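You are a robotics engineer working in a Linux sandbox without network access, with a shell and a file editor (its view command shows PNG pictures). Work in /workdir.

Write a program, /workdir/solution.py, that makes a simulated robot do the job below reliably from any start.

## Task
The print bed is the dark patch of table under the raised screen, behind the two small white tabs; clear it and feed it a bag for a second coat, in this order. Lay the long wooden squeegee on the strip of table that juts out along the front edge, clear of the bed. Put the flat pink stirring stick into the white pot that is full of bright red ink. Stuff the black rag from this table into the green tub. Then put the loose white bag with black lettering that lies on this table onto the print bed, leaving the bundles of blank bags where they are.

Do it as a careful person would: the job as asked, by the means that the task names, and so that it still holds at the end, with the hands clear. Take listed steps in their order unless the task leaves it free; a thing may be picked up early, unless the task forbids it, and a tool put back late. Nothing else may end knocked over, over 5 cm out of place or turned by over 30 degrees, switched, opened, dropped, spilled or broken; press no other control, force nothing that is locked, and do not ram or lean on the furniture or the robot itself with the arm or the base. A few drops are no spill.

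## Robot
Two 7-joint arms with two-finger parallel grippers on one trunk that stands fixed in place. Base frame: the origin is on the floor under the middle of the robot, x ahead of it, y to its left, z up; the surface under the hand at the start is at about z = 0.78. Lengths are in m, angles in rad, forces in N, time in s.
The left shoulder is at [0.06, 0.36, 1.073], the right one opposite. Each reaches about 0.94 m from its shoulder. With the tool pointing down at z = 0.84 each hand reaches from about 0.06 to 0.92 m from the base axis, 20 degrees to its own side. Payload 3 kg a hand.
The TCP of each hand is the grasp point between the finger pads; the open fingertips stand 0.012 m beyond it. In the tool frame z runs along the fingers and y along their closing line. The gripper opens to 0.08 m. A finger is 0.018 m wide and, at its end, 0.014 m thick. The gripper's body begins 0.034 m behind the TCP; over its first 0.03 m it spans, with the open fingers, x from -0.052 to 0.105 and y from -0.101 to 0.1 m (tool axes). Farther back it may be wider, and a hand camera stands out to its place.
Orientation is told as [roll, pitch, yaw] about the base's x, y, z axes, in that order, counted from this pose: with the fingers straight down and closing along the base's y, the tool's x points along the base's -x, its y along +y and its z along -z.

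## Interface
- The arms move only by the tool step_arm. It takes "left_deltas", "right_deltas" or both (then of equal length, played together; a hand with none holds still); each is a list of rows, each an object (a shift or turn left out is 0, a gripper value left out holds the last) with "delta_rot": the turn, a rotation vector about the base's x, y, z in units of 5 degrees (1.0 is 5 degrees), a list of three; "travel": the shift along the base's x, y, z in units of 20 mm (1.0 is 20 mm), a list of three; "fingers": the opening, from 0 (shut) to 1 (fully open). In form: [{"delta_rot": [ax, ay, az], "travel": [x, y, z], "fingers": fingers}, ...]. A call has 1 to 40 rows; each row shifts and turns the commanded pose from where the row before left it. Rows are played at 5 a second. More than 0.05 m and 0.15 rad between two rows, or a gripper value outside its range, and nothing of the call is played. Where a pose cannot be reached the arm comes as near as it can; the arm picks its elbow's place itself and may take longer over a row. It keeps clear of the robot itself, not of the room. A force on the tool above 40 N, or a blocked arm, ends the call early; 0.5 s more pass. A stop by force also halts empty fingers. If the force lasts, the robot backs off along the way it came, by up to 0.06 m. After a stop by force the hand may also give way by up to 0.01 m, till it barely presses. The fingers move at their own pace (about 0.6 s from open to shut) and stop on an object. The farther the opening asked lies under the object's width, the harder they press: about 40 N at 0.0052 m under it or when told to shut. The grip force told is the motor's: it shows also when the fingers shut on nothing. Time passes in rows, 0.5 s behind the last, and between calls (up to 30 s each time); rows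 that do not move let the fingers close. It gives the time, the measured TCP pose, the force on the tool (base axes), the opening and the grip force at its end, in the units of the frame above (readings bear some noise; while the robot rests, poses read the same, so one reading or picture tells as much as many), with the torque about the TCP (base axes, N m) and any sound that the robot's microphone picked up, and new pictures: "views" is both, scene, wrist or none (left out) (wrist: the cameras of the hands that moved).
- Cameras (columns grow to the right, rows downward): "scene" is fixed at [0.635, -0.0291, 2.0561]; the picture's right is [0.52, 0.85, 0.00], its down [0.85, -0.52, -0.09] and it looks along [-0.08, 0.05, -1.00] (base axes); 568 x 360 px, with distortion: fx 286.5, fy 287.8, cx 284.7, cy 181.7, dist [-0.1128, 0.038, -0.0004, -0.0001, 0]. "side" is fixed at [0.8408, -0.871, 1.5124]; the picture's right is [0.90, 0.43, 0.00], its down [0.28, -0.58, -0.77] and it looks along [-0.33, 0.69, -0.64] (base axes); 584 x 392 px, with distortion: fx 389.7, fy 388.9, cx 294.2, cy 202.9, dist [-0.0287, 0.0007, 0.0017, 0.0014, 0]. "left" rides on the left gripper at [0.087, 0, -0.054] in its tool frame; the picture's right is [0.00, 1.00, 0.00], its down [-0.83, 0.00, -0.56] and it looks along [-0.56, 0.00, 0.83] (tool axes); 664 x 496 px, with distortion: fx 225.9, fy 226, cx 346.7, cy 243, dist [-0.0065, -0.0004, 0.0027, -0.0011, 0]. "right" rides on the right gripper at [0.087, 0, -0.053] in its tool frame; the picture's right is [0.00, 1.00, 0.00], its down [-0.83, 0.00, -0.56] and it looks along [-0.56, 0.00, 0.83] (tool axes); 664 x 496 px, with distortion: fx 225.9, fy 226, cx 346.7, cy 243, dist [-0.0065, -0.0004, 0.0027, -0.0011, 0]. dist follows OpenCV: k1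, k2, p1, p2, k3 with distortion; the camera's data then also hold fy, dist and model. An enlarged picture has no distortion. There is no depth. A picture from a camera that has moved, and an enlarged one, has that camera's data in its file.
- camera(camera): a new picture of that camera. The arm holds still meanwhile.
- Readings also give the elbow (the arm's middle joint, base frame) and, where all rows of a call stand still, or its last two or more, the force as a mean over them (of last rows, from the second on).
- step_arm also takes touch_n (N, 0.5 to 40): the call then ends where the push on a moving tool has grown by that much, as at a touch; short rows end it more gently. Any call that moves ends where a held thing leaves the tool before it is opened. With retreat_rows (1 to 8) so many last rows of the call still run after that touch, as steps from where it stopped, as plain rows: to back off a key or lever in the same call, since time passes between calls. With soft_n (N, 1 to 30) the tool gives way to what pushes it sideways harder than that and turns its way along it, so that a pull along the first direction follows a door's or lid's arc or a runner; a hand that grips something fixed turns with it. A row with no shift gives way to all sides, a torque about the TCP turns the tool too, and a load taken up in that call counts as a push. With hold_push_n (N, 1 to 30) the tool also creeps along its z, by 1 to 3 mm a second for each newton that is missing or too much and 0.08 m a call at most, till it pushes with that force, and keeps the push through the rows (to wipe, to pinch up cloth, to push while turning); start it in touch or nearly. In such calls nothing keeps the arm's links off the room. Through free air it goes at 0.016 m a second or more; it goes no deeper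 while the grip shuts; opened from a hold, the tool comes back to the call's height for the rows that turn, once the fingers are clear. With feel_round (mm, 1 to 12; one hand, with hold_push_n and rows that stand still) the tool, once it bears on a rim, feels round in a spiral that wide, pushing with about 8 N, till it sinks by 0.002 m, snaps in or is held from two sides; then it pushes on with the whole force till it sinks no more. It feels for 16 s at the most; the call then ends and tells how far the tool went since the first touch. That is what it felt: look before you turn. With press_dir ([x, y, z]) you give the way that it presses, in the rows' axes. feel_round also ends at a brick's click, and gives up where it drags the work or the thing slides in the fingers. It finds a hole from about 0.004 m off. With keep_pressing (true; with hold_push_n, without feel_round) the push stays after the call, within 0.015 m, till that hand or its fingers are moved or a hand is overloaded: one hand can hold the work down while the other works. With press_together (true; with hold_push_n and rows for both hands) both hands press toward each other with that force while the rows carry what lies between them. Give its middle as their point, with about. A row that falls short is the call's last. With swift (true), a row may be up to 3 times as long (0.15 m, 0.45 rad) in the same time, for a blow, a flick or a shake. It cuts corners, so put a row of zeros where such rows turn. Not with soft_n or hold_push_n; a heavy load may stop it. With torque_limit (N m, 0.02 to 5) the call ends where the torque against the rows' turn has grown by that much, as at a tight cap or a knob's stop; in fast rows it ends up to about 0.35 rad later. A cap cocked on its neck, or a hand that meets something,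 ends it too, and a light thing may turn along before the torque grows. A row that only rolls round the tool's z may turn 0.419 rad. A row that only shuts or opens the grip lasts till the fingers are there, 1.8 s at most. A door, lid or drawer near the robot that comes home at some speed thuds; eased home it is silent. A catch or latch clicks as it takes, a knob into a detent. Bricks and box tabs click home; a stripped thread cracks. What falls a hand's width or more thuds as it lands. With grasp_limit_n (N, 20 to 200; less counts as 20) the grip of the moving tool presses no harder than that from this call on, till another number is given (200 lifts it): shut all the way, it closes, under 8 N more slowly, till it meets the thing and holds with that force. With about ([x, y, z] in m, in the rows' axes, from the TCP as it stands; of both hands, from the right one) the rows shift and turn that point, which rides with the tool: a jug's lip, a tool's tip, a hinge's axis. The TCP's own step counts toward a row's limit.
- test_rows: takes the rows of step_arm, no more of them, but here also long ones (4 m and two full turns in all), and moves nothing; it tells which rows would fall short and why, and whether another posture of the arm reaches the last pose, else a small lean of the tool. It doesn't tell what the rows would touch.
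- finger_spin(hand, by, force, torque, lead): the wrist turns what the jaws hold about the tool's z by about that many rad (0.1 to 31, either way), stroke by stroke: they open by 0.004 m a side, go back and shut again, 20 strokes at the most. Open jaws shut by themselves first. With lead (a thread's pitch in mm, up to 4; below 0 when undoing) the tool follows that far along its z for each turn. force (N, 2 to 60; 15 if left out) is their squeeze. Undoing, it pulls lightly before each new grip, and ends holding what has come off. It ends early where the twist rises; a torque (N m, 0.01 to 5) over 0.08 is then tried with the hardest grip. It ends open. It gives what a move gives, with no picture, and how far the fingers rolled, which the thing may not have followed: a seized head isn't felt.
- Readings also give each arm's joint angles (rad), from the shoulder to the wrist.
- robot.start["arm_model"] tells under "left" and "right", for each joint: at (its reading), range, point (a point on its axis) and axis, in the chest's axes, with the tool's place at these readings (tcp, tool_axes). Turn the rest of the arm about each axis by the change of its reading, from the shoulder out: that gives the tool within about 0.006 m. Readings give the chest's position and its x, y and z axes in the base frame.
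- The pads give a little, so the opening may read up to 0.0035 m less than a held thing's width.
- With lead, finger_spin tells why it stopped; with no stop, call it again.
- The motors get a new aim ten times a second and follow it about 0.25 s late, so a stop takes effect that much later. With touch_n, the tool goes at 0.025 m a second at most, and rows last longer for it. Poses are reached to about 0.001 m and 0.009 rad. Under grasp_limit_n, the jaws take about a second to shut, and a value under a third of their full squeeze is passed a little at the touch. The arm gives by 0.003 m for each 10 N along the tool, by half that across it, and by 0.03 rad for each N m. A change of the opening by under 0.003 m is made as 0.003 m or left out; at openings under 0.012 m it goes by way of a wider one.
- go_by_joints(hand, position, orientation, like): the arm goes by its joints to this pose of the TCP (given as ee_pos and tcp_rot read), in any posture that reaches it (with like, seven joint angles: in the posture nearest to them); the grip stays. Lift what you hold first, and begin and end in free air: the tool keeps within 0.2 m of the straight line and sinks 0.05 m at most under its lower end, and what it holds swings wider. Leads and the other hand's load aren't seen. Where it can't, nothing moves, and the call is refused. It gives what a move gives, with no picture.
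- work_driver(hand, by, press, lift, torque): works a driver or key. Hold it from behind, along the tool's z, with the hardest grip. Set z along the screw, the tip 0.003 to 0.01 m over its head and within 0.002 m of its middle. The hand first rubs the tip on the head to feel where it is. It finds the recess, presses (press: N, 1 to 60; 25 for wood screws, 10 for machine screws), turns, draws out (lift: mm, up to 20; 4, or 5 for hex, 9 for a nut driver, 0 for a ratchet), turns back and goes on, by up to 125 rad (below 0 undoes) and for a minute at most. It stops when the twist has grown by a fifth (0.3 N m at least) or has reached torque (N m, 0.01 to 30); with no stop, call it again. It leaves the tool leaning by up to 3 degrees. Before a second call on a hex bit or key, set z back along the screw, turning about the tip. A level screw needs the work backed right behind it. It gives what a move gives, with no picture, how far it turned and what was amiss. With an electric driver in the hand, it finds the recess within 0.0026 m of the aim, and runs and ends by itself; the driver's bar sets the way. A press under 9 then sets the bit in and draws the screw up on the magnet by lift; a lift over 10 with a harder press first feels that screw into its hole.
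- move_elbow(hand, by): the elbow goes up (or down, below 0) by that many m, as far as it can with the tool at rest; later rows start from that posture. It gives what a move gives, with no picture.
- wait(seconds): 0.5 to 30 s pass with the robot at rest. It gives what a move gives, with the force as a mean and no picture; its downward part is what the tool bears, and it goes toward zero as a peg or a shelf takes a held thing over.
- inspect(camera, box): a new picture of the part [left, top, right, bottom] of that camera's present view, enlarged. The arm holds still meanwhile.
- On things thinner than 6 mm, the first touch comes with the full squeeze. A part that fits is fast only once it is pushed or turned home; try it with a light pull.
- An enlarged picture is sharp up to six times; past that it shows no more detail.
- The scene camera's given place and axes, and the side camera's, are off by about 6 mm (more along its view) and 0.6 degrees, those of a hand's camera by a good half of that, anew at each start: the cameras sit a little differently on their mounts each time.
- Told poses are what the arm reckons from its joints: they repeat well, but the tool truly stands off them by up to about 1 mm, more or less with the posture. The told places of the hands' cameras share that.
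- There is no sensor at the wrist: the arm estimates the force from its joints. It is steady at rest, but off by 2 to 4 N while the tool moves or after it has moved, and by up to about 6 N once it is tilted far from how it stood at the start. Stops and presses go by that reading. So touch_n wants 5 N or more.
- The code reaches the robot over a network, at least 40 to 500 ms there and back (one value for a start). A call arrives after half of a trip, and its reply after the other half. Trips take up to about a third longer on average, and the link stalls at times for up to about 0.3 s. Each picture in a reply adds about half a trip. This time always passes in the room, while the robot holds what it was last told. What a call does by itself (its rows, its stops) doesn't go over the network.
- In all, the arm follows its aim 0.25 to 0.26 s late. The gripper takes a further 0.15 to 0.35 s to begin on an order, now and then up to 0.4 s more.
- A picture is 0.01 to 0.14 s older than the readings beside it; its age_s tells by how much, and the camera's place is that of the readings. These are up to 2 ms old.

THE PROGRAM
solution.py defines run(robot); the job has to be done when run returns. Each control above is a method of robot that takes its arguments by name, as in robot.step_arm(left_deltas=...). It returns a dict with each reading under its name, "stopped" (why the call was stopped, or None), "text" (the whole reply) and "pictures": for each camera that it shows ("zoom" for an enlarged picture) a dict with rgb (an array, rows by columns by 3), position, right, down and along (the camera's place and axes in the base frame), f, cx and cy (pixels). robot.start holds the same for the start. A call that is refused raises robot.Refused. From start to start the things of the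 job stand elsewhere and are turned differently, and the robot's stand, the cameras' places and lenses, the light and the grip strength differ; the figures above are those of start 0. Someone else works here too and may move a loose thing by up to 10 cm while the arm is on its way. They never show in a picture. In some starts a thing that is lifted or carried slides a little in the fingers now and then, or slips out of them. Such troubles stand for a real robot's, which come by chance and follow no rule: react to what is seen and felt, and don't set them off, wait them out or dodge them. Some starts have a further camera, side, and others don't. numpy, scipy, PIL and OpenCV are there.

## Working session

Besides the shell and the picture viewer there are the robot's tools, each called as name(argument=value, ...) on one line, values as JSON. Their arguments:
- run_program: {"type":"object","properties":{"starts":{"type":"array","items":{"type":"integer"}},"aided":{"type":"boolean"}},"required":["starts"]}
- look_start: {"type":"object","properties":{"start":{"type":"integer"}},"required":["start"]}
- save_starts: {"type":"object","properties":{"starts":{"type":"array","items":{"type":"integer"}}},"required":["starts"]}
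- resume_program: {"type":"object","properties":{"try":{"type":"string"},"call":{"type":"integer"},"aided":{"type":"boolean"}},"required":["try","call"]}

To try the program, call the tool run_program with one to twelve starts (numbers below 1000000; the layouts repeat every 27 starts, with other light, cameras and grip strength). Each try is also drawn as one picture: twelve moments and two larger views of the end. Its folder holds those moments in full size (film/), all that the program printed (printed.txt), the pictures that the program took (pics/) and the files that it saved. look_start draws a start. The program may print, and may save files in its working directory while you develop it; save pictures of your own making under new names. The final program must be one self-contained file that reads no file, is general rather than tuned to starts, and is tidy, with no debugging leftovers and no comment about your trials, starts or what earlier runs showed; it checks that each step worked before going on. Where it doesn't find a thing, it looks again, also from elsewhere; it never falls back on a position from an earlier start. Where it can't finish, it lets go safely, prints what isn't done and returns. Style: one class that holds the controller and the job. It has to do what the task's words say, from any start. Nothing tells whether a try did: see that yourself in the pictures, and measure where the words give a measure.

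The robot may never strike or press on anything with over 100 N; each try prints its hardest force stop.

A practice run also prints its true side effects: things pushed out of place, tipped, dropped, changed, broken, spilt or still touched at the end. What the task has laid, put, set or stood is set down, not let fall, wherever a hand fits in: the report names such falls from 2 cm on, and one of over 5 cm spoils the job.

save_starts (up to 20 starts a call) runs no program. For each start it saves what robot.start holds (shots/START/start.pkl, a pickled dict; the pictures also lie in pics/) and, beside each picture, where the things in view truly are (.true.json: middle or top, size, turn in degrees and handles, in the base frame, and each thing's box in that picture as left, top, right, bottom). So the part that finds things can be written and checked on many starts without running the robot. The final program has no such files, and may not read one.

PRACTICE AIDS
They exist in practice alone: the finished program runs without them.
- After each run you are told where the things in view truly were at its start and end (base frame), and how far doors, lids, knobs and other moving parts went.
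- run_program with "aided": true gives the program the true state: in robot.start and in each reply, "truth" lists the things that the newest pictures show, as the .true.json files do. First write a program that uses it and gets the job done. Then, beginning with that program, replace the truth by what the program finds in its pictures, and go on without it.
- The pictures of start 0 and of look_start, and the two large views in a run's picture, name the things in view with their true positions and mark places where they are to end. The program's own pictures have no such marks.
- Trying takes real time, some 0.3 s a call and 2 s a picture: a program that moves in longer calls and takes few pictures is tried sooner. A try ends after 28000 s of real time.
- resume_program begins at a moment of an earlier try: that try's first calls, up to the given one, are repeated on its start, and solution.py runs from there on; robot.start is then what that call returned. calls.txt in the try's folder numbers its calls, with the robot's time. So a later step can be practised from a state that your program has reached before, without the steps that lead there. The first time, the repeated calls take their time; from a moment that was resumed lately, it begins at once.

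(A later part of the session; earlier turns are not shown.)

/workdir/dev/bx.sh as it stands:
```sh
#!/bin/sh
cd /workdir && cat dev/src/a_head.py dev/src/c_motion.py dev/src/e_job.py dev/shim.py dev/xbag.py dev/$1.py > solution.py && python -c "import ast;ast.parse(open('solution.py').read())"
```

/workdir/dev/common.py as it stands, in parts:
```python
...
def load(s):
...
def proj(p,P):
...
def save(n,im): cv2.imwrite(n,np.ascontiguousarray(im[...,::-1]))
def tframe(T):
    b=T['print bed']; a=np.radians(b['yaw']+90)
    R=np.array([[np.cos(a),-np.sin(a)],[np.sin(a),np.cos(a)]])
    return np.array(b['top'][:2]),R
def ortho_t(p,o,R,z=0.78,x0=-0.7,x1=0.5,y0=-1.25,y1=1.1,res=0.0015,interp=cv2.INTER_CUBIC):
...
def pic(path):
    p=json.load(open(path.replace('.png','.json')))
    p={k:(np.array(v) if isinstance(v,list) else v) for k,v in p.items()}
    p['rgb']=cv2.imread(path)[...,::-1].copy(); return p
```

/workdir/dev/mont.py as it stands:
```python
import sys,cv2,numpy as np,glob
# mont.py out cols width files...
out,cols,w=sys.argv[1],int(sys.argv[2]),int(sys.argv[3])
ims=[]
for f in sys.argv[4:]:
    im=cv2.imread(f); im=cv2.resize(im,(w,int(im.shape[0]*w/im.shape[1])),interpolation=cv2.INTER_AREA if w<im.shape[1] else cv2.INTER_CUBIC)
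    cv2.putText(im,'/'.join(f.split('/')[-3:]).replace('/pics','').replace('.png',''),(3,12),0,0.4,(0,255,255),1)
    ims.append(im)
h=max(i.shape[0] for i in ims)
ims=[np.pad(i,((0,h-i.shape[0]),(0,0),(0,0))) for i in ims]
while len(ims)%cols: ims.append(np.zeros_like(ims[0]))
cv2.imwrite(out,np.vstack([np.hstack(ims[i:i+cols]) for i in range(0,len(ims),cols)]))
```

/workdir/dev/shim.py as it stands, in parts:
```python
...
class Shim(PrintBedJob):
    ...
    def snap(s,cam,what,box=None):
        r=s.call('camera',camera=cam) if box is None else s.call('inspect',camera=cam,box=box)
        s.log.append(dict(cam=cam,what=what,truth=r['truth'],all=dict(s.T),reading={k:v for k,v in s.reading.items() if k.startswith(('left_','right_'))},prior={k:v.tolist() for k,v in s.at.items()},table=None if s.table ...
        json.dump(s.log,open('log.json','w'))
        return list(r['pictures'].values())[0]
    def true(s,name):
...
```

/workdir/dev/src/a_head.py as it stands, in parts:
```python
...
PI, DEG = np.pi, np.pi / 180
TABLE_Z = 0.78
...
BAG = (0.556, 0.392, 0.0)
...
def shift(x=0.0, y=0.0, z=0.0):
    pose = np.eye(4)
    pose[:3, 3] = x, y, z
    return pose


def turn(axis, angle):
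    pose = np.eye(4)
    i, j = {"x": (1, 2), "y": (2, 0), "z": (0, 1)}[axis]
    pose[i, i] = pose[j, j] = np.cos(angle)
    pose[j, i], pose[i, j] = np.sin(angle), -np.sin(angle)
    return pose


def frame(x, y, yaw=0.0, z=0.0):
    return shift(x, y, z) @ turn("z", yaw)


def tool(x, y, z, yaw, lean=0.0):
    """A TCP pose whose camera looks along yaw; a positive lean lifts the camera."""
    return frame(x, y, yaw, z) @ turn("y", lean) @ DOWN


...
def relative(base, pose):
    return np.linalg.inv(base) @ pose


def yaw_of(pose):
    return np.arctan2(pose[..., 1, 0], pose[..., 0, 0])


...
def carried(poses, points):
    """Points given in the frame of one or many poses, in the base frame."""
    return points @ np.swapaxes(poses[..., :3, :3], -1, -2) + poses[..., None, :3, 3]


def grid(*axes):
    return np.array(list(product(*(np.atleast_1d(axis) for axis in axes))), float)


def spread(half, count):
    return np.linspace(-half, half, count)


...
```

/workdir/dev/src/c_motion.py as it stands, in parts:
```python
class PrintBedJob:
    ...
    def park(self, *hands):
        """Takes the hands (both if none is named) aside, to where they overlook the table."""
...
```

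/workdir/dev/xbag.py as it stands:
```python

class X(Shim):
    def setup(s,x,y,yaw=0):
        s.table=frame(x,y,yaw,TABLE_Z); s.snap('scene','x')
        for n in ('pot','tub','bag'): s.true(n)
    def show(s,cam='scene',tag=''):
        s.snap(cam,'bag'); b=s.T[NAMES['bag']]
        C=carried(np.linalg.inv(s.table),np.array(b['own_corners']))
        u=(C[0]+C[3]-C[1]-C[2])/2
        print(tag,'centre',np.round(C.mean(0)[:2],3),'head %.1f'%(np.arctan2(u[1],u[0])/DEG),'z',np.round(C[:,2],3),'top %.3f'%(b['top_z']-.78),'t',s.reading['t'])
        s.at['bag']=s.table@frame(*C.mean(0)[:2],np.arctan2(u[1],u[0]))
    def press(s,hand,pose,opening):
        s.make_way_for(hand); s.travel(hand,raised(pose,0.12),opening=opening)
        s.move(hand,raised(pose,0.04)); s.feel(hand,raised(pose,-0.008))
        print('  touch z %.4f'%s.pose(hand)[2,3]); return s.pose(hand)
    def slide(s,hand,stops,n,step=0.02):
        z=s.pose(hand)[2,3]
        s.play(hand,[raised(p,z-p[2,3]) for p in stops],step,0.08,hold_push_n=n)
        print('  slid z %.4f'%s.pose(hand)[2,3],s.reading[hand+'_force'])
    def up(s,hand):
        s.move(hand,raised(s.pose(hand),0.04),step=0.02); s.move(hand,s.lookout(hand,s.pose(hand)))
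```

resume_program(try="012_start11", call=75, aided=true)

```text
start 11: the program crashed; ended at 188 s after 15 calls; force stops 0; side effects: none; picture: runs/013_start11/film.png
truly, at the start (base frame, m): long squeegee middle [0.614, -0.038, 0.79], turned -59.0 degrees; table front strip top [0.325, -0.545, 0.78], turned -90.0 degrees; pink ink stirrer middle [0.886, 0.039, 0.783], turned 138.0 degrees; red ink pot middle [0.432, -0.029, 0.828], turned 90.0 degrees; black rag middle [0.709, -0.282, 0.789], its own corners [[0.64, -0.334, 0.78], [0.773, -0.339, 0.78], [0.78, -0.218, 0.78], [0.628, -0.218, 0.784]], 72% lying open; green tub middle [0.423, -0.492, 0.835], turned 15.0 degrees; freshly printed carrier bag middle [0.713, 0.463, 0.812], its own corners [[0.742, 0.805, 0.819], [0.391, 0.38, 0.78], [0.681, 0.13, 0.78], [1.033, 0.545, 0.782]], 100% lying open; print bed top [0.742, -0.093, 0.78], turned -90.0 degrees; lid middle [0.727, -0.516, 1.008], turned 4.0 degrees; large thinner bottle middle [0.727, -0.516, 0.896], turned 4.0 degrees; green ink pot middle [0.625, -0.55, 0.828], turned -50.0 degrees; red tool tin middle [0.85, -0.503, 0.865], turned -85.0 degrees
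truly, at the end (base frame, m): long squeegee middle [0.277, -0.103, 0.79], turned -90.0 degrees; table front strip top [0.325, -0.545, 0.78], turned -90.0 degrees; pink ink stirrer middle [0.417, -0.021, 0.854], turned 150.0 degrees; red ink pot middle [0.432, -0.029, 0.828], turned 90.0 degrees; black rag middle [0.427, -0.496, 0.815], its own corners [[0.462, -0.511, 0.786], [0.459, -0.459, 0.784], [0.389, -0.501, 0.784], [0.433, -0.541, 0.785]], 26% lying open; green tub middle [0.423, -0.492, 0.835], turned 15.0 degrees; freshly printed carrier bag middle [0.703, 0.333, 0.804], its own corners [[0.501, 0.601, 0.782], [0.518, 0.049, 0.78], [0.915, 0.072, 0.78], [0.889, 0.618, 0.818]], 100% lying open; print bed top [0.742, -0.093, 0.78], turned -90.0 degrees
truly, parts that move: printing screen turns from 0 (shut) to 100 (open) degrees: 100 at the start, 100 to 100 on the way, 100 at the end
 centre [-0.03   0.558] head 50.1 z [0.039 0.    0.    0.002] top 0.042 t 155.6
  touch z 0.7937
  slid z 0.7938 [-1.9, -1.0, 3.5]
 centre [-0.059  0.498] head 64.6 z [0.038 0.    0.    0.037] top 0.040 t 174.7
  slid z 0.7939 [-1.6, -1.3, 3.5]
 centre [-0.032  0.433] head 92.7 z [0.002 0.    0.    0.038] top 0.051 t 178.2
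after 1 centre [-0.036  0.428] head 92.2 z [0.002 0.    0.    0.038] top 0.043 t 182.6
Traceback (most recent call last):
  File "solution.py", line 989, in run
    b=j.at['bag']; j.press(h,b@hold,0.08);
                   ~~~~~~~^^^^^^^^^^^^^^^
  File "solution.py", line 970, in press
    s.make_way_for(hand); s.travel(hand,raised(pose,0.12),opening=opening)
                          ~~~~~~~~^^^^^^^^^^^^^^^^^^^^^^^^^^^^^^^^^^^^^^^^
  File "solution.py", line 354, in travel
    raise Setback(f"there is no free way for the {hand} hand")
<run_path>.Setback: there is no free way for the right hand
```

```bash
cd /workdir
cat >> dev/xbag.py <<'E'
    def tow(s,hand,spot,yaw,lean,vias,n=4,follow=True):
        b=relative(s.table,s.at['bag']); hold=tool(*spot,0.014,yaw,lean*DEG)
        s.press(hand,s.at['bag']@hold,0.0)
        th=yaw_of(b); p=(b@[*spot,0,1])[:2]; poses=[]; th0=th
        for v in vias:
            v=np.array(v); k=int(np.linalg.norm(v-p)/0.015)+1; d=(v-p)/k
            for _ in range(k):
                r=turn('z',th)[:2,:2]@spot; th+=(r[0]*d[1]-r[1]*d[0])/(r@r+0.039); p=p+d
                poses.append(s.table@frame(*p,th if follow else th0)@shift(-spot[0],-spot[1])@hold)
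        c=p-turn('z',th)[:2,:2]@spot
        s.slide(hand,poses,n); s.up(hand); s.show(hand,'predicted %.3f %.3f %.1f:'%(*c,th/DEG))
E
cat > dev/x2.py <<'E'
def run(robot):
    j=X(robot); j.setup(0.742,-0.093); j.show()
    T=j.table; F=-BAG[0]/2
    j.tow('left',(F+0.045,0.125),PI,0,[(-0.275,0.34),(-0.13,0.19)])
    j.tow('right',(F+0.035,0.0),PI*0.75,25,[(-0.03,0.0),(0,F+0.035)])
    j.tow('right',(F+0.035,0.0),PI,0,[(-0.03,F+0.035)],follow=False)
    j.tow('left',(-F-0.05,0.0),PI,0,[(-0.03,-F-0.05)])
    hold=tool(F+0.115,0,0.013,PI)
    j.press('right',j.at['bag']@hold,0.08); j.slide('right',[T@frame(0,0,PI/2)@hold],8); j.up('right'); j.show('right','want 0 0 90')
    j.park(); j.show('side')
E
dev/bx.sh x2
```

```text
(no output)
```

resume_program(try="012_start11", call=75, aided=true)

```text
start 11: the program ran to its end; ended at 292 s after 50 calls; force stops 0; side effects: none; picture: runs/014_start11/film.png
truly, at the start (base frame, m): long squeegee middle [0.614, -0.038, 0.79], turned -59.0 degrees; table front strip top [0.325, -0.545, 0.78], turned -90.0 degrees; pink ink stirrer middle [0.886, 0.039, 0.783], turned 138.0 degrees; red ink pot middle [0.432, -0.029, 0.828], turned 90.0 degrees; black rag middle [0.709, -0.282, 0.789], its own corners [[0.64, -0.334, 0.78], [0.773, -0.339, 0.78], [0.78, -0.218, 0.78], [0.628, -0.218, 0.784]], 72% lying open; green tub middle [0.423, -0.492, 0.835], turned 15.0 degrees; freshly printed carrier bag middle [0.713, 0.463, 0.812], its own corners [[0.742, 0.805, 0.819], [0.391, 0.38, 0.78], [0.681, 0.13, 0.78], [1.033, 0.545, 0.782]], 100% lying open; print bed top [0.742, -0.093, 0.78], turned -90.0 degrees; lid middle [0.727, -0.516, 1.008], turned 4.0 degrees; large thinner bottle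 middle [0.727, -0.516, 0.896], turned 4.0 degrees; green ink pot middle [0.625, -0.55, 0.828], turned -50.0 degrees; red tool tin middle [0.85, -0.503, 0.865], turned -85.0 degrees
truly, at the end (base frame, m): long squeegee middle [0.277, -0.103, 0.79], turned -90.0 degrees; table front strip top [0.325, -0.545, 0.78], turned -90.0 degrees; pink ink stirrer middle [0.417, -0.021, 0.854], turned 150.0 degrees; red ink pot middle [0.432, -0.029, 0.828], turned 90.0 degrees; black rag middle [0.427, -0.496, 0.815], its own corners [[0.462, -0.511, 0.786], [0.459, -0.459, 0.784], [0.389, -0.501, 0.784], [0.433, -0.541, 0.785]], 26% lying open; green tub middle [0.423, -0.492, 0.835], turned 15.0 degrees; freshly printed carrier bag middle [0.742, -0.092, 0.78], its own corners [[0.541, 0.187, 0.78], [0.544, -0.372, 0.78], [0.944, -0.371, 0.78], [0.941, 0.189, 0.78]], 100% lying open; print bed top [0.742, -0.093, 0.78], turned -90.0 degrees
truly, parts that move: printing screen turns from 0 (shut) to 100 (open) degrees: 100 at the start, 100 to 100 on the way, 100 at the end
 centre [-0.03   0.558] head 50.1 z [0.039 0.    0.    0.002] top 0.042 t 155.6
  touch z 0.7937
  slid z 0.7941 [-2.8, -0.2, 2.9]
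predicted -0.018 0.430 93.3: centre [-0.034  0.411] head 90.3 z [0.002 0.    0.    0.038] top 0.041 t 179.6
  touch z 0.7960
  slid z 0.7951 [-0.3, 6.2, 8.6]
predicted -0.015 -0.000 93.6: centre [-0.04   0.056] head 90.2 z [0. 0. 0. 0.] top 0.007 t 227.2
  touch z 0.7934
  slid z 0.7935 [2.5, 1.9, 5.7]
predicted -0.036 -0.000 91.4: centre [-0.032 -0.001] head 90.7 z [0. 0. 0. 0.] top 0.007 t 241.6
  touch z 0.7942
  slid z 0.7941 [-2.0, -1.3, 1.7]
predicted -0.030 0.000 90.0: centre [-0.032  0.002] head 89.7 z [0. 0. 0. 0.] top 0.007 t 264.2
  touch z 0.7934
  slid z 0.7934 [-0.3, -0.8, 11.2]
want 0 0 90 centre [0.001 0.001] head 90.3 z [0. 0. 0. 0.] top 0.007 t 286.8
 centre [0.001 0.001] head 90.3 z [0. 0. 0. 0.] top 0.007 t 291.8
```

```bash
cd /workdir
cat >> dev/common.py <<'E'
import glob, os
def shots(run):
    """(log entry, picture) of a logged run"""
    L=json.load(open(f'/workdir/runs/{run}/log.json'))
    fs=sorted([f for f in glob.glob(f'/workdir/runs/{run}/pics/*.png') if '/000_' not in f],key=lambda f:int(os.path.basename(f).split('_')[0]))
    for l,f in zip(L,fs): l['file']=f
    return L[:len(fs)]
def logged_runs(): return sorted(os.path.basename(os.path.dirname(f)) for f in glob.glob('/workdir/runs/*/log.json'))
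E
python - <<'E'
import sys,subprocess; sys.path.insert(0,'dev')
from common import *
fs=[l['file'] for r in logged_runs() if r[:3]=='012' for l in shots(r) if l['what']=='survey']
subprocess.run(['python','dev/mont.py','out/m.png','3','640']+fs)
for s in range(27):
    d,T=load(s); o,R=tframe(T)
    f=lambda n: np.round((np.array(T[n]['centre'][:2])-o)@R,2).tolist() if n in T else None
    print(s,o,'pot',f('red ink pot'),'tub',f('green tub'),'sq',f('long squeegee'),T['long squeegee']['yaw'],'stick',f('pink ink stirrer'))
E
```

```text
0 [ 0.742 -0.093] pot [-0.42, 0.03] tub [-0.29, -0.28] sq [-0.19, 0.06] -64.0 stick [0.12, -0.09]
1 [ 0.742 -0.143] pot [-0.44, -0.03] tub [-0.3, -0.33] sq [-0.18, 0.05] -62.0 stick [0.12, 0.16]
2 [ 0.742 -0.093] pot [-0.39, 0.16] tub [-0.46, -0.35] sq [-0.18, 0.08] 122.0 stick [0.03, 0.08]
3 [ 0.742 -0.093] pot [-0.43, -0.03] tub [-0.36, -0.4] sq [-0.19, 0.06] 92.0 stick [0.05, -0.05]
4 [ 0.792 -0.143] pot [-0.5, 0.21] tub [-0.31, -0.3] sq [-0.19, 0.16] 14.0 stick [0.09, 0.17]
5 [ 0.792 -0.143] pot [-0.32, 0.21] tub [-0.39, -0.38] sq [-0.18, 0.06] 10.0 stick [0.09, 0.05]
6 [ 0.742 -0.193] pot [-0.37, 0.13] tub [-0.4, -0.1] sq [-0.09, 0.04] -34.0 stick [0.16, -0.06]
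7 [ 0.742 -0.093] pot [-0.5, 0.02] tub [-0.43, -0.14] sq [0.1, 0.14] -24.0 stick [0.11, -0.0]
8 [ 0.792 -0.143] pot [-0.44, 0.07] tub [-0.47, -0.48] sq [-0.12, 0.07] -94.0 stick [-0.02, 0.05]
9 [ 0.742 -0.093] pot [-0.33, 0.1] tub [-0.44, -0.19] sq [-0.14, -0.06] -166.0 stick [0.13, -0.02]
10 [0.732 0.459] pot [-0.37, 0.21] tub [-0.43, -0.05] sq [-0.14, -0.07] 54.0 stick [0.19, 0.05]
11 [ 0.742 -0.093] pot [-0.31, 0.06] tub [-0.32, -0.4] sq [-0.13, 0.06] -59.0 stick [0.14, 0.13]
12 [ 0.742 -0.193] pot [-0.42, 0.1] tub [-0.48, -0.12] sq [-0.17, 0.07] -24.0 stick [0.13, -0.01]
13 [ 0.792 -0.143] pot [-0.47, 0.1] tub [-0.31, -0.14] sq [0.03, 0.17] 14.0 stick [0.09, -0.06]
14 [ 0.792 -0.093] pot [-0.43, 0.09] tub [-0.43, -0.22] sq [-0.05, -0.04] 6.0 stick [0.07, 0.17]
15 [0.742 0.007] pot [-0.29, 0.07] tub [-0.4, -0.23] sq [-0.07, 0.14] -1.0 stick [0.18, 0.13]
16 [ 0.792 -0.143] pot [-0.41, 0.13] tub [-0.4, -0.51] sq [-0.04, -0.06] 13.0 stick [0.03, 0.12]
17 [ 0.742 -0.193] pot [-0.41, 0.2] tub [-0.29, -0.21] sq [-0.18, 0.1] -146.0 stick [0.2, 0.08]
18 [ 0.742 -0.143] pot [-0.42, 0.0] tub [-0.32, -0.27] sq [-0.16, 0.07] 126.0 stick [0.08, 0.07]
19 [ 0.792 -0.143] pot [-0.31, 0.1] tub [-0.4, -0.46] sq [-0.07, -0.09] -2.0 stick [-0.03, 0.06]
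20 [ 0.742 -0.093] pot [-0.46, 0.15] tub [-0.44, -0.22] sq [-0.2, 0.06] 32.0 stick [0.09, 0.12]
21 [ 0.742 -0.093] pot [-0.43, 0.01] tub [-0.47, -0.36] sq [-0.19, 0.12] -29.0 stick [0.1, 0.08]
22 [0.742 0.007] pot [-0.43, 0.2] tub [-0.32, -0.1] sq [-0.01, -0.04] -154.0 stick [0.15, 0.14]
23 [ 0.792 -0.193] pot [-0.5, 0.14] tub [-0.42, -0.14] sq [-0.09, 0.14] 162.0 stick [0.0, -0.01]
24 [ 0.742 -0.193] pot [-0.36, 0.24] tub [-0.36, -0.27] sq [-0.21, -0.04] -3.0 stick [0.19, 0.01]
25 [0.742 0.107] pot [-0.46, 0.04] tub [-0.35, -0.2] sq [-0.16, 0.02] -23.0 stick [0.17, 0.14]
26 [ 0.842 -0.143] pot [-0.32, 0.07] tub [-0.36, -0.39] sq [-0.2, 0.05] -88.0 stick [0.05, -0.01]
```

View /workdir/out/m.png

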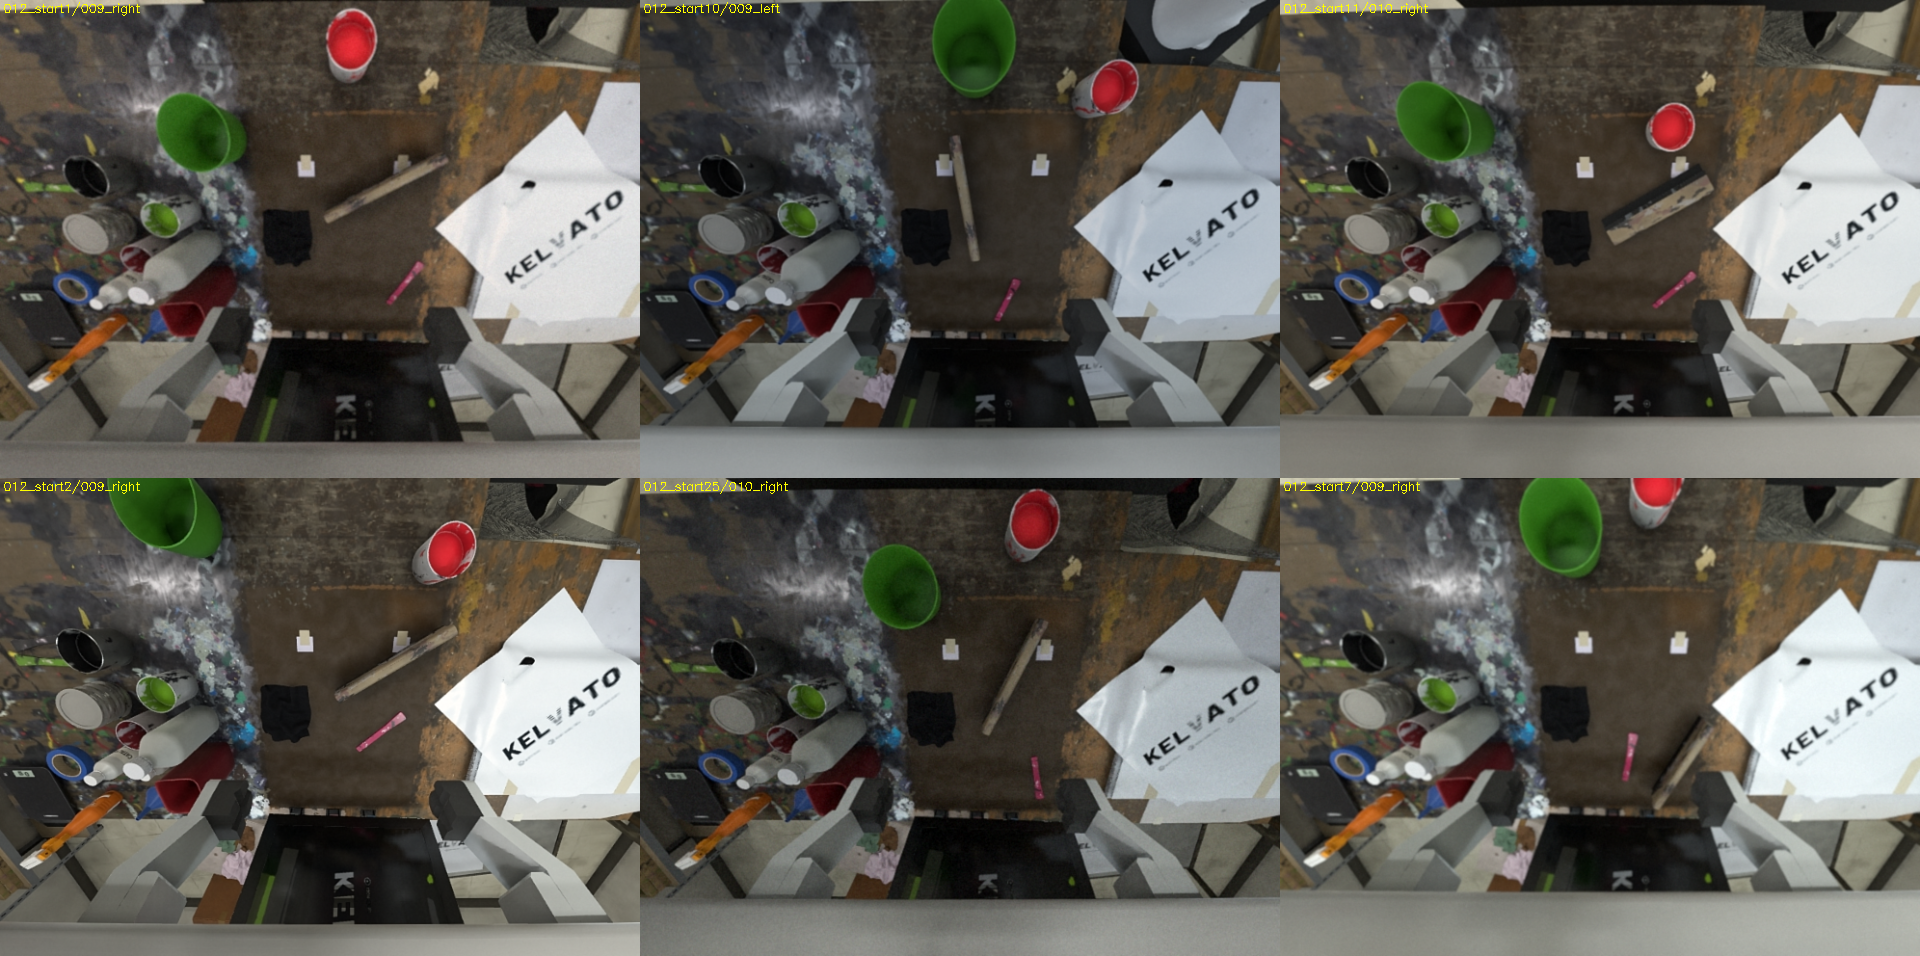

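```bash
cd /workdir && cat > dev/t9.py <<'E'
import sys; sys.path.insert(0,'dev')
from common import *
ims=[]
for s in range(40):
    d,T=load(s); o,R=tframe(T)
    im,ok=ortho_t(d['pictures']['scene'],o,R,x0=-0.8,x1=0.7,y0=-1.4,y1=1.3,res=0.0025)
    im=im.astype(np.float16); im[~ok]=np.nan; ims.append(im)
A=np.array(ims); m=np.zeros(A.shape[1:],np.float32)
for r in range(0,A.shape[1],50): m[r:r+50]=np.nanmedian(A[:,r:r+50].astype(np.float32),0)
m=np.nan_to_num(m).astype(np.uint8); np.save('out/median.npy',m)
m=cv2.resize(m,None,fx=1.8,fy=1.8,interpolation=cv2.INTER_CUBIC); k=1.8/0.0025
for y in np.arange(-1.3,1.3,0.1):
    c=int((1.3-y)*k); cv2.line(m,(c,0),(c,12),(255,0,0),1); cv2.putText(m,'%.1f'%y,(c-14,26),0,0.45,(255,0,0))
    for x in np.arange(-0.7,0.7,0.1): cv2.circle(m,(c,int((0.7-x)*k)),1,(255,0,0),-1)
for x in np.arange(-0.7,0.7,0.1):
    r=int((0.7-x)*k); cv2.putText(m,'%.1f'%x,(2,r+4),0,0.45,(255,0,0))
save('out/m.png',m)
E
python dev/t9.py 2>/dev/null
```

```text
(no output)
```

View /workdir/out/m.png

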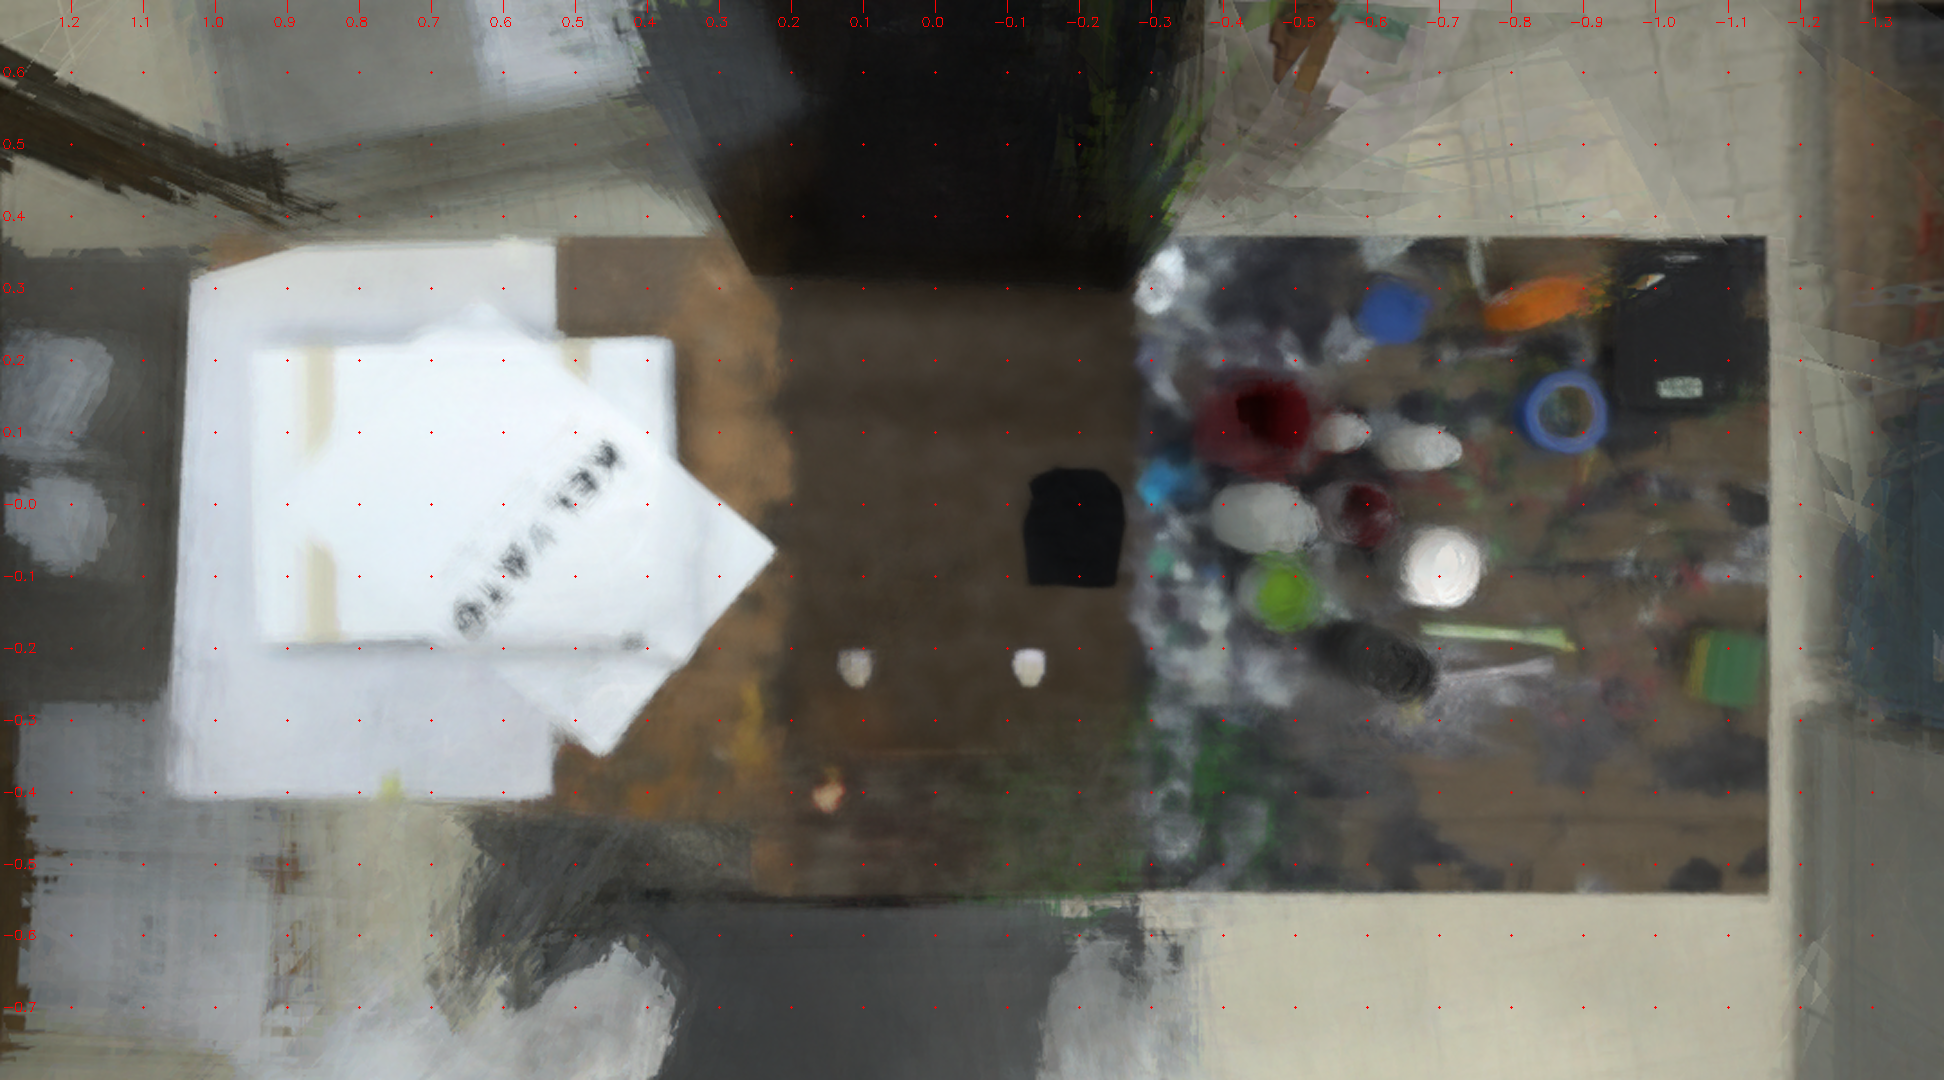

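```bash
cd /workdir && cat > dev/show.py <<'E'
import sys,subprocess; sys.path.insert(0,'dev')
from common import *
what,pref,cols,w=sys.argv[1].split(','),sys.argv[2],sys.argv[3],sys.argv[4]
fs=[l['file'] for r in logged_runs() if r.startswith(pref) for l in shots(r) if l['what'] in what]
if len(sys.argv)>5: fs=eval('fs['+sys.argv[5]+']')
print(len(fs)); subprocess.run(['python','dev/mont.py','out/m.png',cols,w]+fs)
E
python dev/show.py squeegee 012 5 400
```

```text
20
```

View /workdir/out/m.png

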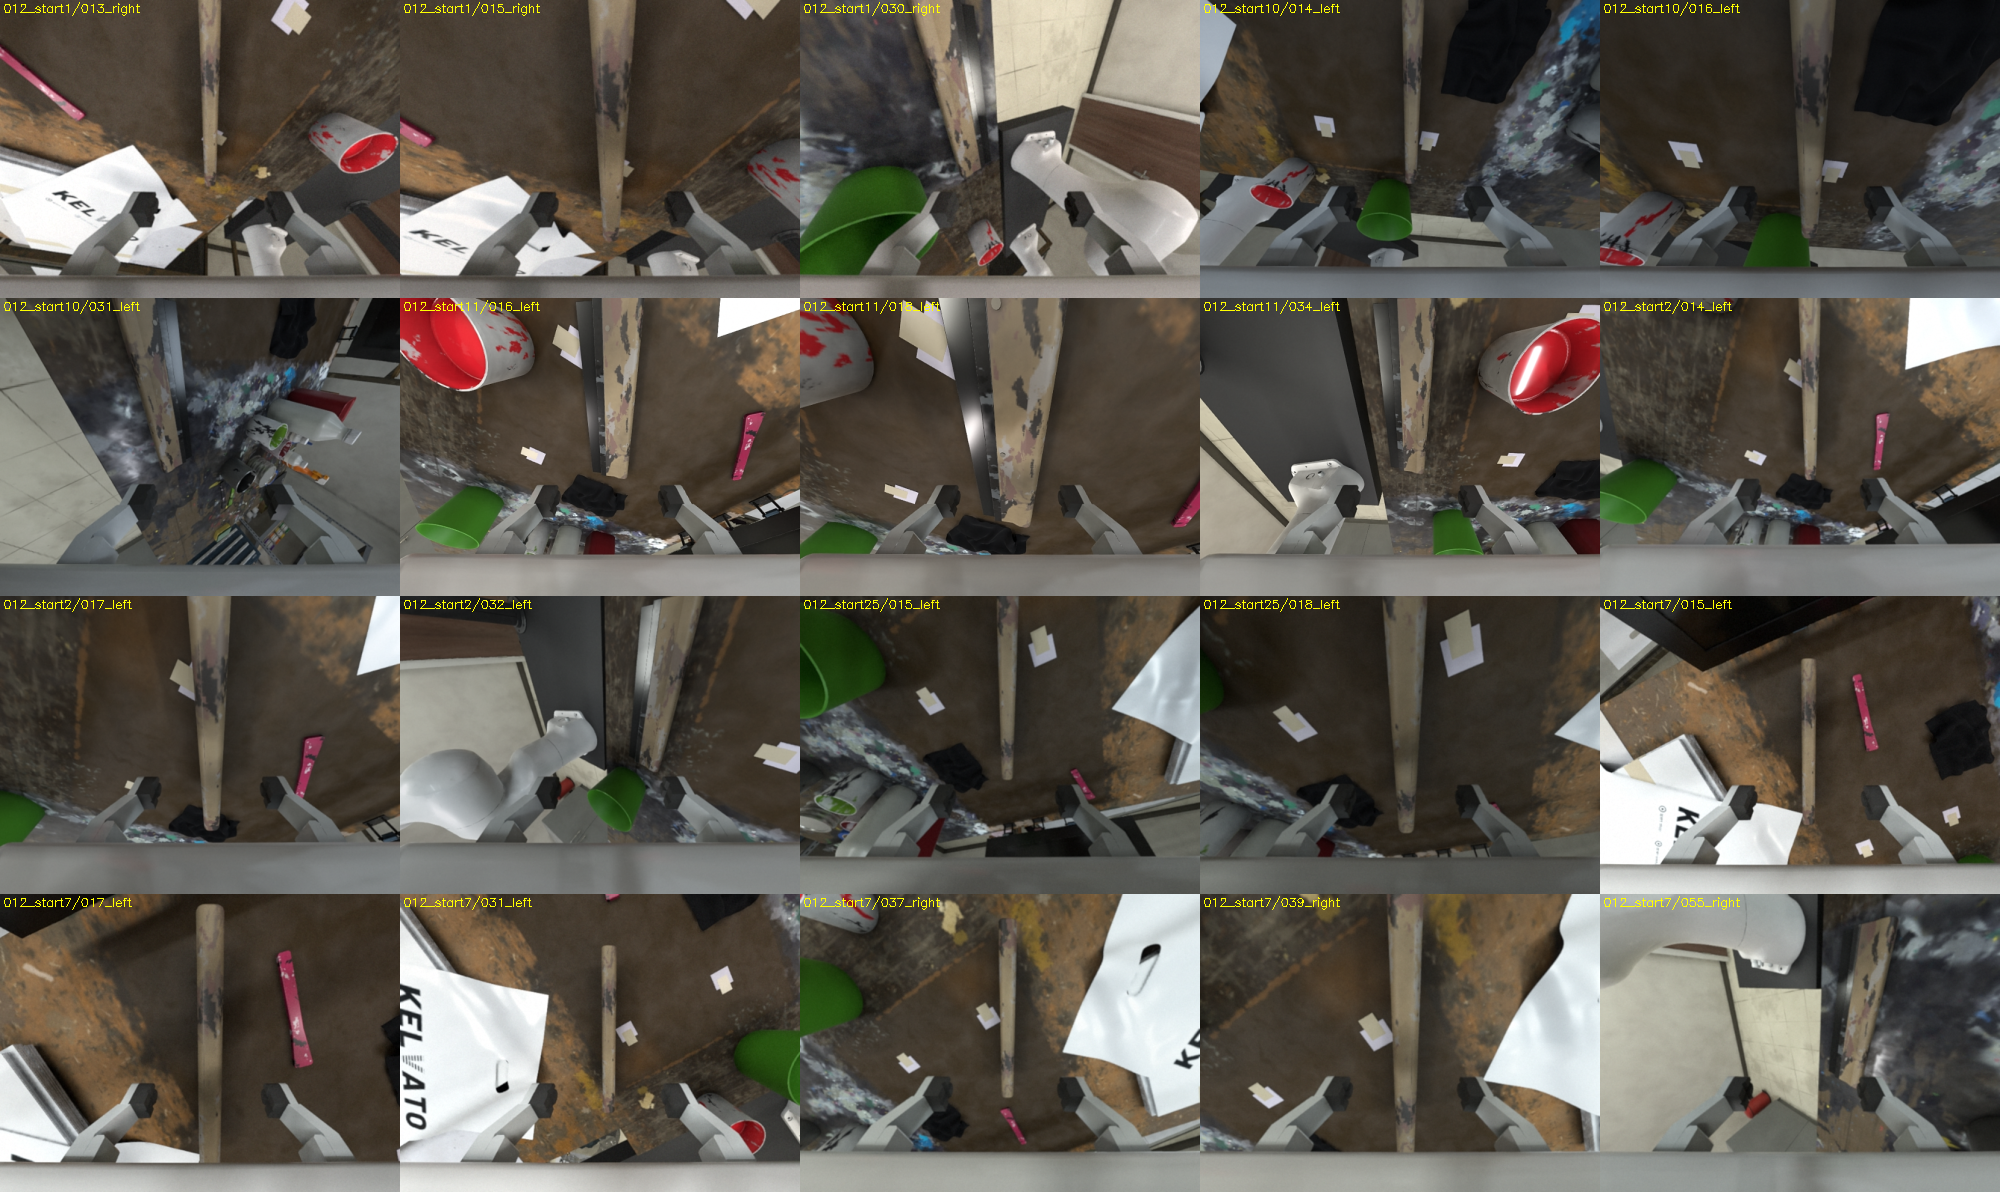

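```bash
cd /workdir && cat > dev/t10.py <<'E'
import sys; sys.path.insert(0,'dev')
from common import *
exec(open('dev/src/a_head.py').read())
def samples():
    for s in range(40):
        d,T=load(s); o,R=tframe(T); tab=frame(*o,np.arctan2(R[1,0],R[0,0]),TABLE_Z)
        for c in ('scene','side'):
            names=[x['name'] for x in json.load(open(f'shots/{s}/pics/000_{c}.true.json'))['things']]
            yield c,d['pictures'][c],{n:T[n] for n in names},tab
    for r in logged_runs():
        for l in shots(r):
            if l['what'] in('survey','stock','squeegee','stick','rag') and not (l['what']=='stock' and l['cam']!='scene'):
                yield ('wrist' if l['cam']!='scene' else 'scene'),pic(l['file']),{x['name']:x for x in l['truth']},np.array(l['table'])
def col(p,P):
    uv=proj(p,P); h,w=p['rgb'].shape[:2]; ok=(uv[:,0]>0)&(uv[:,0]<w-1)&(uv[:,1]>0)&(uv[:,1]<(300 if w==664 else h-1))
    if ok.mean()<0.4: return None
    uv=np.round(uv[ok]).astype(int); c=np.log(p['rgb'][uv[:,1],uv[:,0]]+4.0)
    return np.stack([c.mean(1),c[:,0]-c[:,1],c[:,2]-c[:,1]],1)
from collections import defaultdict
S=defaultdict(list)
for cam,p,T,tab in samples():
    bed=col(p,carried(tab,grid(spread(0.2,15),spread(0.19,15),0)))
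    if bed is None: continue
    ref=np.median(bed,0)
    if ref[1]<0.05: continue
    S[cam,'bed abs'].append(ref)
    def add(n,P):
        c=col(p,P)
        if c is not None: S[cam,n].append(np.median(c,0)-ref*(1,0,0))
    add('orange',carried(tab,grid(np.linspace(-.4,-.2,8),np.linspace(.25,.3,4),0)))
    add('paper',carried(tab,grid(np.linspace(-.38,-.3,8),np.linspace(.65,.9,4),0)))
    add('strip',carried(tab,grid(np.linspace(-.5,-.36,8),np.linspace(-.2,.1,8),0)))
    add('stripR',carried(tab,grid(np.linspace(-.5,-.36,8),np.linspace(-1,-.5,8),0)))
    add('greenink',carried(tab,grid(-.117+spread(.015,3),-.457+spread(.015,3),.08)))
    add('redtin',carried(tab,grid(.108+spread(.03,3),-.39+spread(.015,3),.1)))
    for n,x in T.items():
        if 'centre' not in x: continue
        F=frame(*x['centre'][:2],x.get('yaw',0)*DEG,TABLE_Z)
        if n=='long squeegee' and x['tilt']<20: add('wood top',carried(F,grid(spread(.13,20),0,.08)))
        if n=='pink ink stirrer': add('stick',carried(F,grid(spread(.07,20),0,.006)))
        if n=='black rag': add('rag',carried(frame(*x['centre'][:2],0,TABLE_Z),grid(spread(.04,5),spread(.04,5),.01)))
        if n=='red ink pot': add('ink',carried(F,grid(spread(.02,5),spread(.02,5),.09)))
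        if n=='green tub': add('tub',carried(F,grid(spread(.04,5),spread(.04,5),.1)))
        if n.startswith('freshly'): add('bag',carried(tab,grid(np.linspace(-.15,-.05,5),np.linspace(.3,.4,5),.02)))
for k in sorted(S,key=lambda k:k[::-1]):
    A=np.array(S[k]); print(k,len(A),*[np.round(np.percentile(A[:,i],[3,15,50,85,97]),2) for i in range(3)])
E
python dev/t10.py
```

```text
('scene', 'bag') 54 [1.25 1.32 1.38 1.43 1.47] [-0.07 -0.06 -0.04 -0.01  0.  ] [0.   0.   0.02 0.04 0.04]
('side', 'bag') 40 [1.3  1.35 1.42 1.47 1.5 ] [-0.07 -0.04 -0.03 -0.01  0.01] [-0.01  0.    0.01  0.03  0.05]
('wrist', 'bag') 9 [1.31 1.35 1.37 1.4  1.4 ] [-0.06 -0.06 -0.04 -0.01 -0.  ] [0.   0.   0.01 0.04 0.05]
('scene', 'bed abs') 54 [3.87 3.94 4.07 4.16 4.23] [0.07 0.09 0.12 0.15 0.16] [-0.22 -0.19 -0.17 -0.16 -0.14]
('side', 'bed abs') 40 [3.78 3.91 4.02 4.13 4.18] [0.09 0.12 0.15 0.17 0.18] [-0.24 -0.23 -0.21 -0.17 -0.14]
('wrist', 'bed abs') 31 [3.73 3.83 4.05 4.15 4.22] [0.09 0.11 0.13 0.15 0.16] [-0.21 -0.2  -0.19 -0.16 -0.15]
('scene', 'greenink') 54 [0.12 0.18 0.24 0.5  1.43] [-0.43 -0.41 -0.37 -0.06 -0.01] [-1.34 -1.29 -1.21 -0.08  0.  ]
('side', 'greenink') 39 [-0.02  0.1   0.24  0.59  1.03] [-0.4  -0.37 -0.34 -0.09 -0.05] [-1.32 -1.26 -0.96 -0.13  0.01]
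('wrist', 'greenink') 6 [-0.1  -0.07  0.01  0.16  0.2 ] [-0.43 -0.41 -0.39 -0.38 -0.36] [-1.46 -1.43 -1.38 -1.31 -1.3 ]
('scene', 'ink') 54 [0.05 0.11 0.18 0.28 0.43] [0.87 1.44 1.5  1.54 1.58] [0.06 0.14 0.17 0.19 0.2 ]
('side', 'ink') 40 [-0.2  -0.1   0.06  0.16  0.28] [1.36 1.45 1.59 1.68 1.79] [0.13 0.15 0.19 0.22 0.27]
('wrist', 'ink') 9 [-0.14 -0.03  0.21  0.3   0.31] [1.53 1.55 1.58 1.66 1.7 ] [0.16 0.16 0.19 0.25 0.26]
('scene', 'orange') 54 [0.33 0.37 0.44 0.49 0.53] [0.09 0.14 0.17 0.21 0.22] [-0.34 -0.32 -0.3  -0.26 -0.19]
('side', 'orange') 40 [0.36 0.42 0.46 0.52 0.58] [0.14 0.17 0.19 0.21 0.23] [-0.36 -0.34 -0.31 -0.29 -0.19]
('wrist', 'orange') 7 [0.39 0.41 0.41 0.43 0.46] [0.18 0.19 0.19 0.21 0.22] [-0.35 -0.34 -0.34 -0.31 -0.25]
('scene', 'paper') 53 [1.19 1.24 1.28 1.32 1.35] [-0.08 -0.07 -0.04 -0.01  0.  ] [-0.02  0.01  0.04  0.06  0.07]
('side', 'paper') 32 [1.2  1.23 1.31 1.36 1.37] [-0.07 -0.05 -0.03 -0.01  0.04] [-0.02  0.02  0.04  0.05  0.06]
('scene', 'rag') 54 [-1.16 -1.09 -1.04 -0.97 -0.93] [-0.1  -0.08 -0.05  0.    0.  ] [0.05 0.05 0.09 0.11 0.12]
('side', 'rag') 40 [-1.11 -1.06 -1.   -0.95 -0.9 ] [-0.08 -0.06  0.    0.    0.03] [0.   0.04 0.05 0.08 0.11]
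('wrist', 'rag') 19 [-1.14 -1.12 -1.   -0.94 -0.9 ] [-0.07 -0.07  0.    0.    0.02] [0.04 0.05 0.07 0.13 0.14]
('scene', 'redtin') 54 [-1.61 -1.43 -0.42 -0.26  0.34] [0.36 0.74 0.85 1.27 1.39] [0.   0.   0.07 0.11 0.13]
('side', 'redtin') 39 [-1.58 -1.33 -0.74 -0.39  1.04] [-0.02  0.88  1.39  1.59  1.85] [-0.02  0.05  0.16  0.21  0.25]
('wrist', 'redtin') 1 [0.01 0.01 0.01 0.01 0.01] [0.16 0.16 0.16 0.16 0.16] [-0.19 -0.19 -0.19 -0.19 -0.19]
('scene', 'stick') 54 [-0.07  0.03  0.53  0.64  0.95] [0.13 0.33 0.6  0.79 0.82] [-0.14  0.01  0.21  0.31  0.37]
('side', 'stick') 40 [-0.22  0.48  0.6   0.78  1.12] [0.25 0.47 0.71 0.89 1.  ] [0.07 0.12 0.26 0.35 0.4 ]
('wrist', 'stick') 18 [0.1  0.41 0.56 0.65 0.78] [0.25 0.53 0.77 0.94 1.02] [0.03 0.19 0.31 0.4  0.46]
('scene', 'strip') 54 [-0.14 -0.09  0.01  0.11  0.34] [-0.01  0.03  0.06  0.1   0.12] [-0.19 -0.16 -0.14 -0.1  -0.01]
('side', 'strip') 40 [-0.23 -0.1   0.02  0.08  0.15] [-0.06  0.06  0.09  0.11  0.11] [-0.35 -0.21 -0.16 -0.13 -0.1 ]
('wrist', 'strip') 11 [-0.33 -0.13 -0.04  0.1   0.14] [-0.15  0.04  0.08  0.12  0.12] [-0.55 -0.17 -0.16 -0.14 -0.1 ]
('scene', 'stripR') 51 [0.26 0.31 0.36 0.41 0.81] [-0.02  0.01  0.05  0.08  0.1 ] [-0.17 -0.13 -0.09 -0.04 -0.  ]
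('side', 'stripR') 36 [0.17 0.27 0.33 0.49 1.05] [-0.03  0.01  0.06  0.09  0.11] [-0.2  -0.18 -0.12 -0.02  0.01]
('wrist', 'stripR') 6 [0.28 0.29 0.34 0.41 0.44] [0.   0.02 0.03 0.06 0.07] [-0.09 -0.07 -0.04 -0.03  0.  ]
('scene', 'tub') 54 [-0.64 -0.57 -0.42 -0.28  0.46] [-0.85 -0.81 -0.78 -0.68 -0.13] [-1.54 -1.48 -1.39 -1.04 -0.1 ]
('side', 'tub') 40 [-0.45 -0.29 -0.21 -0.12 -0.03] [-0.78 -0.77 -0.73 -0.68 -0.64] [-1.49 -1.45 -1.32 -1.17 -1.05]
('wrist', 'tub') 6 [-0.53 -0.52 -0.49 -0.38 -0.38] [-0.87 -0.84 -0.8  -0.78 -0.77] [-1.57 -1.55 -1.53 -1.42 -1.42]
('scene', 'wood top') 50 [-0.3  -0.06  0.71  0.78  0.79] [0.03 0.06 0.08 0.11 0.15] [-0.24 -0.18 -0.15 -0.13 -0.11]
('side', 'wood top') 38 [0.34 0.54 0.77 0.81 0.84] [0.05 0.07 0.09 0.11 0.15] [-0.21 -0.19 -0.17 -0.13 -0.1 ]
('wrist', 'wood top') 14 [0.63 0.66 0.75 0.77 0.83] [0.05 0.06 0.08 0.11 0.12] [-0.2  -0.2  -0.16 -0.13 -0.12]
```

```bash
cd /workdir && python dev/show.py "pot,stick in pot,rag held,tub,rag in tub" 012 5 400
```

```text
30
```

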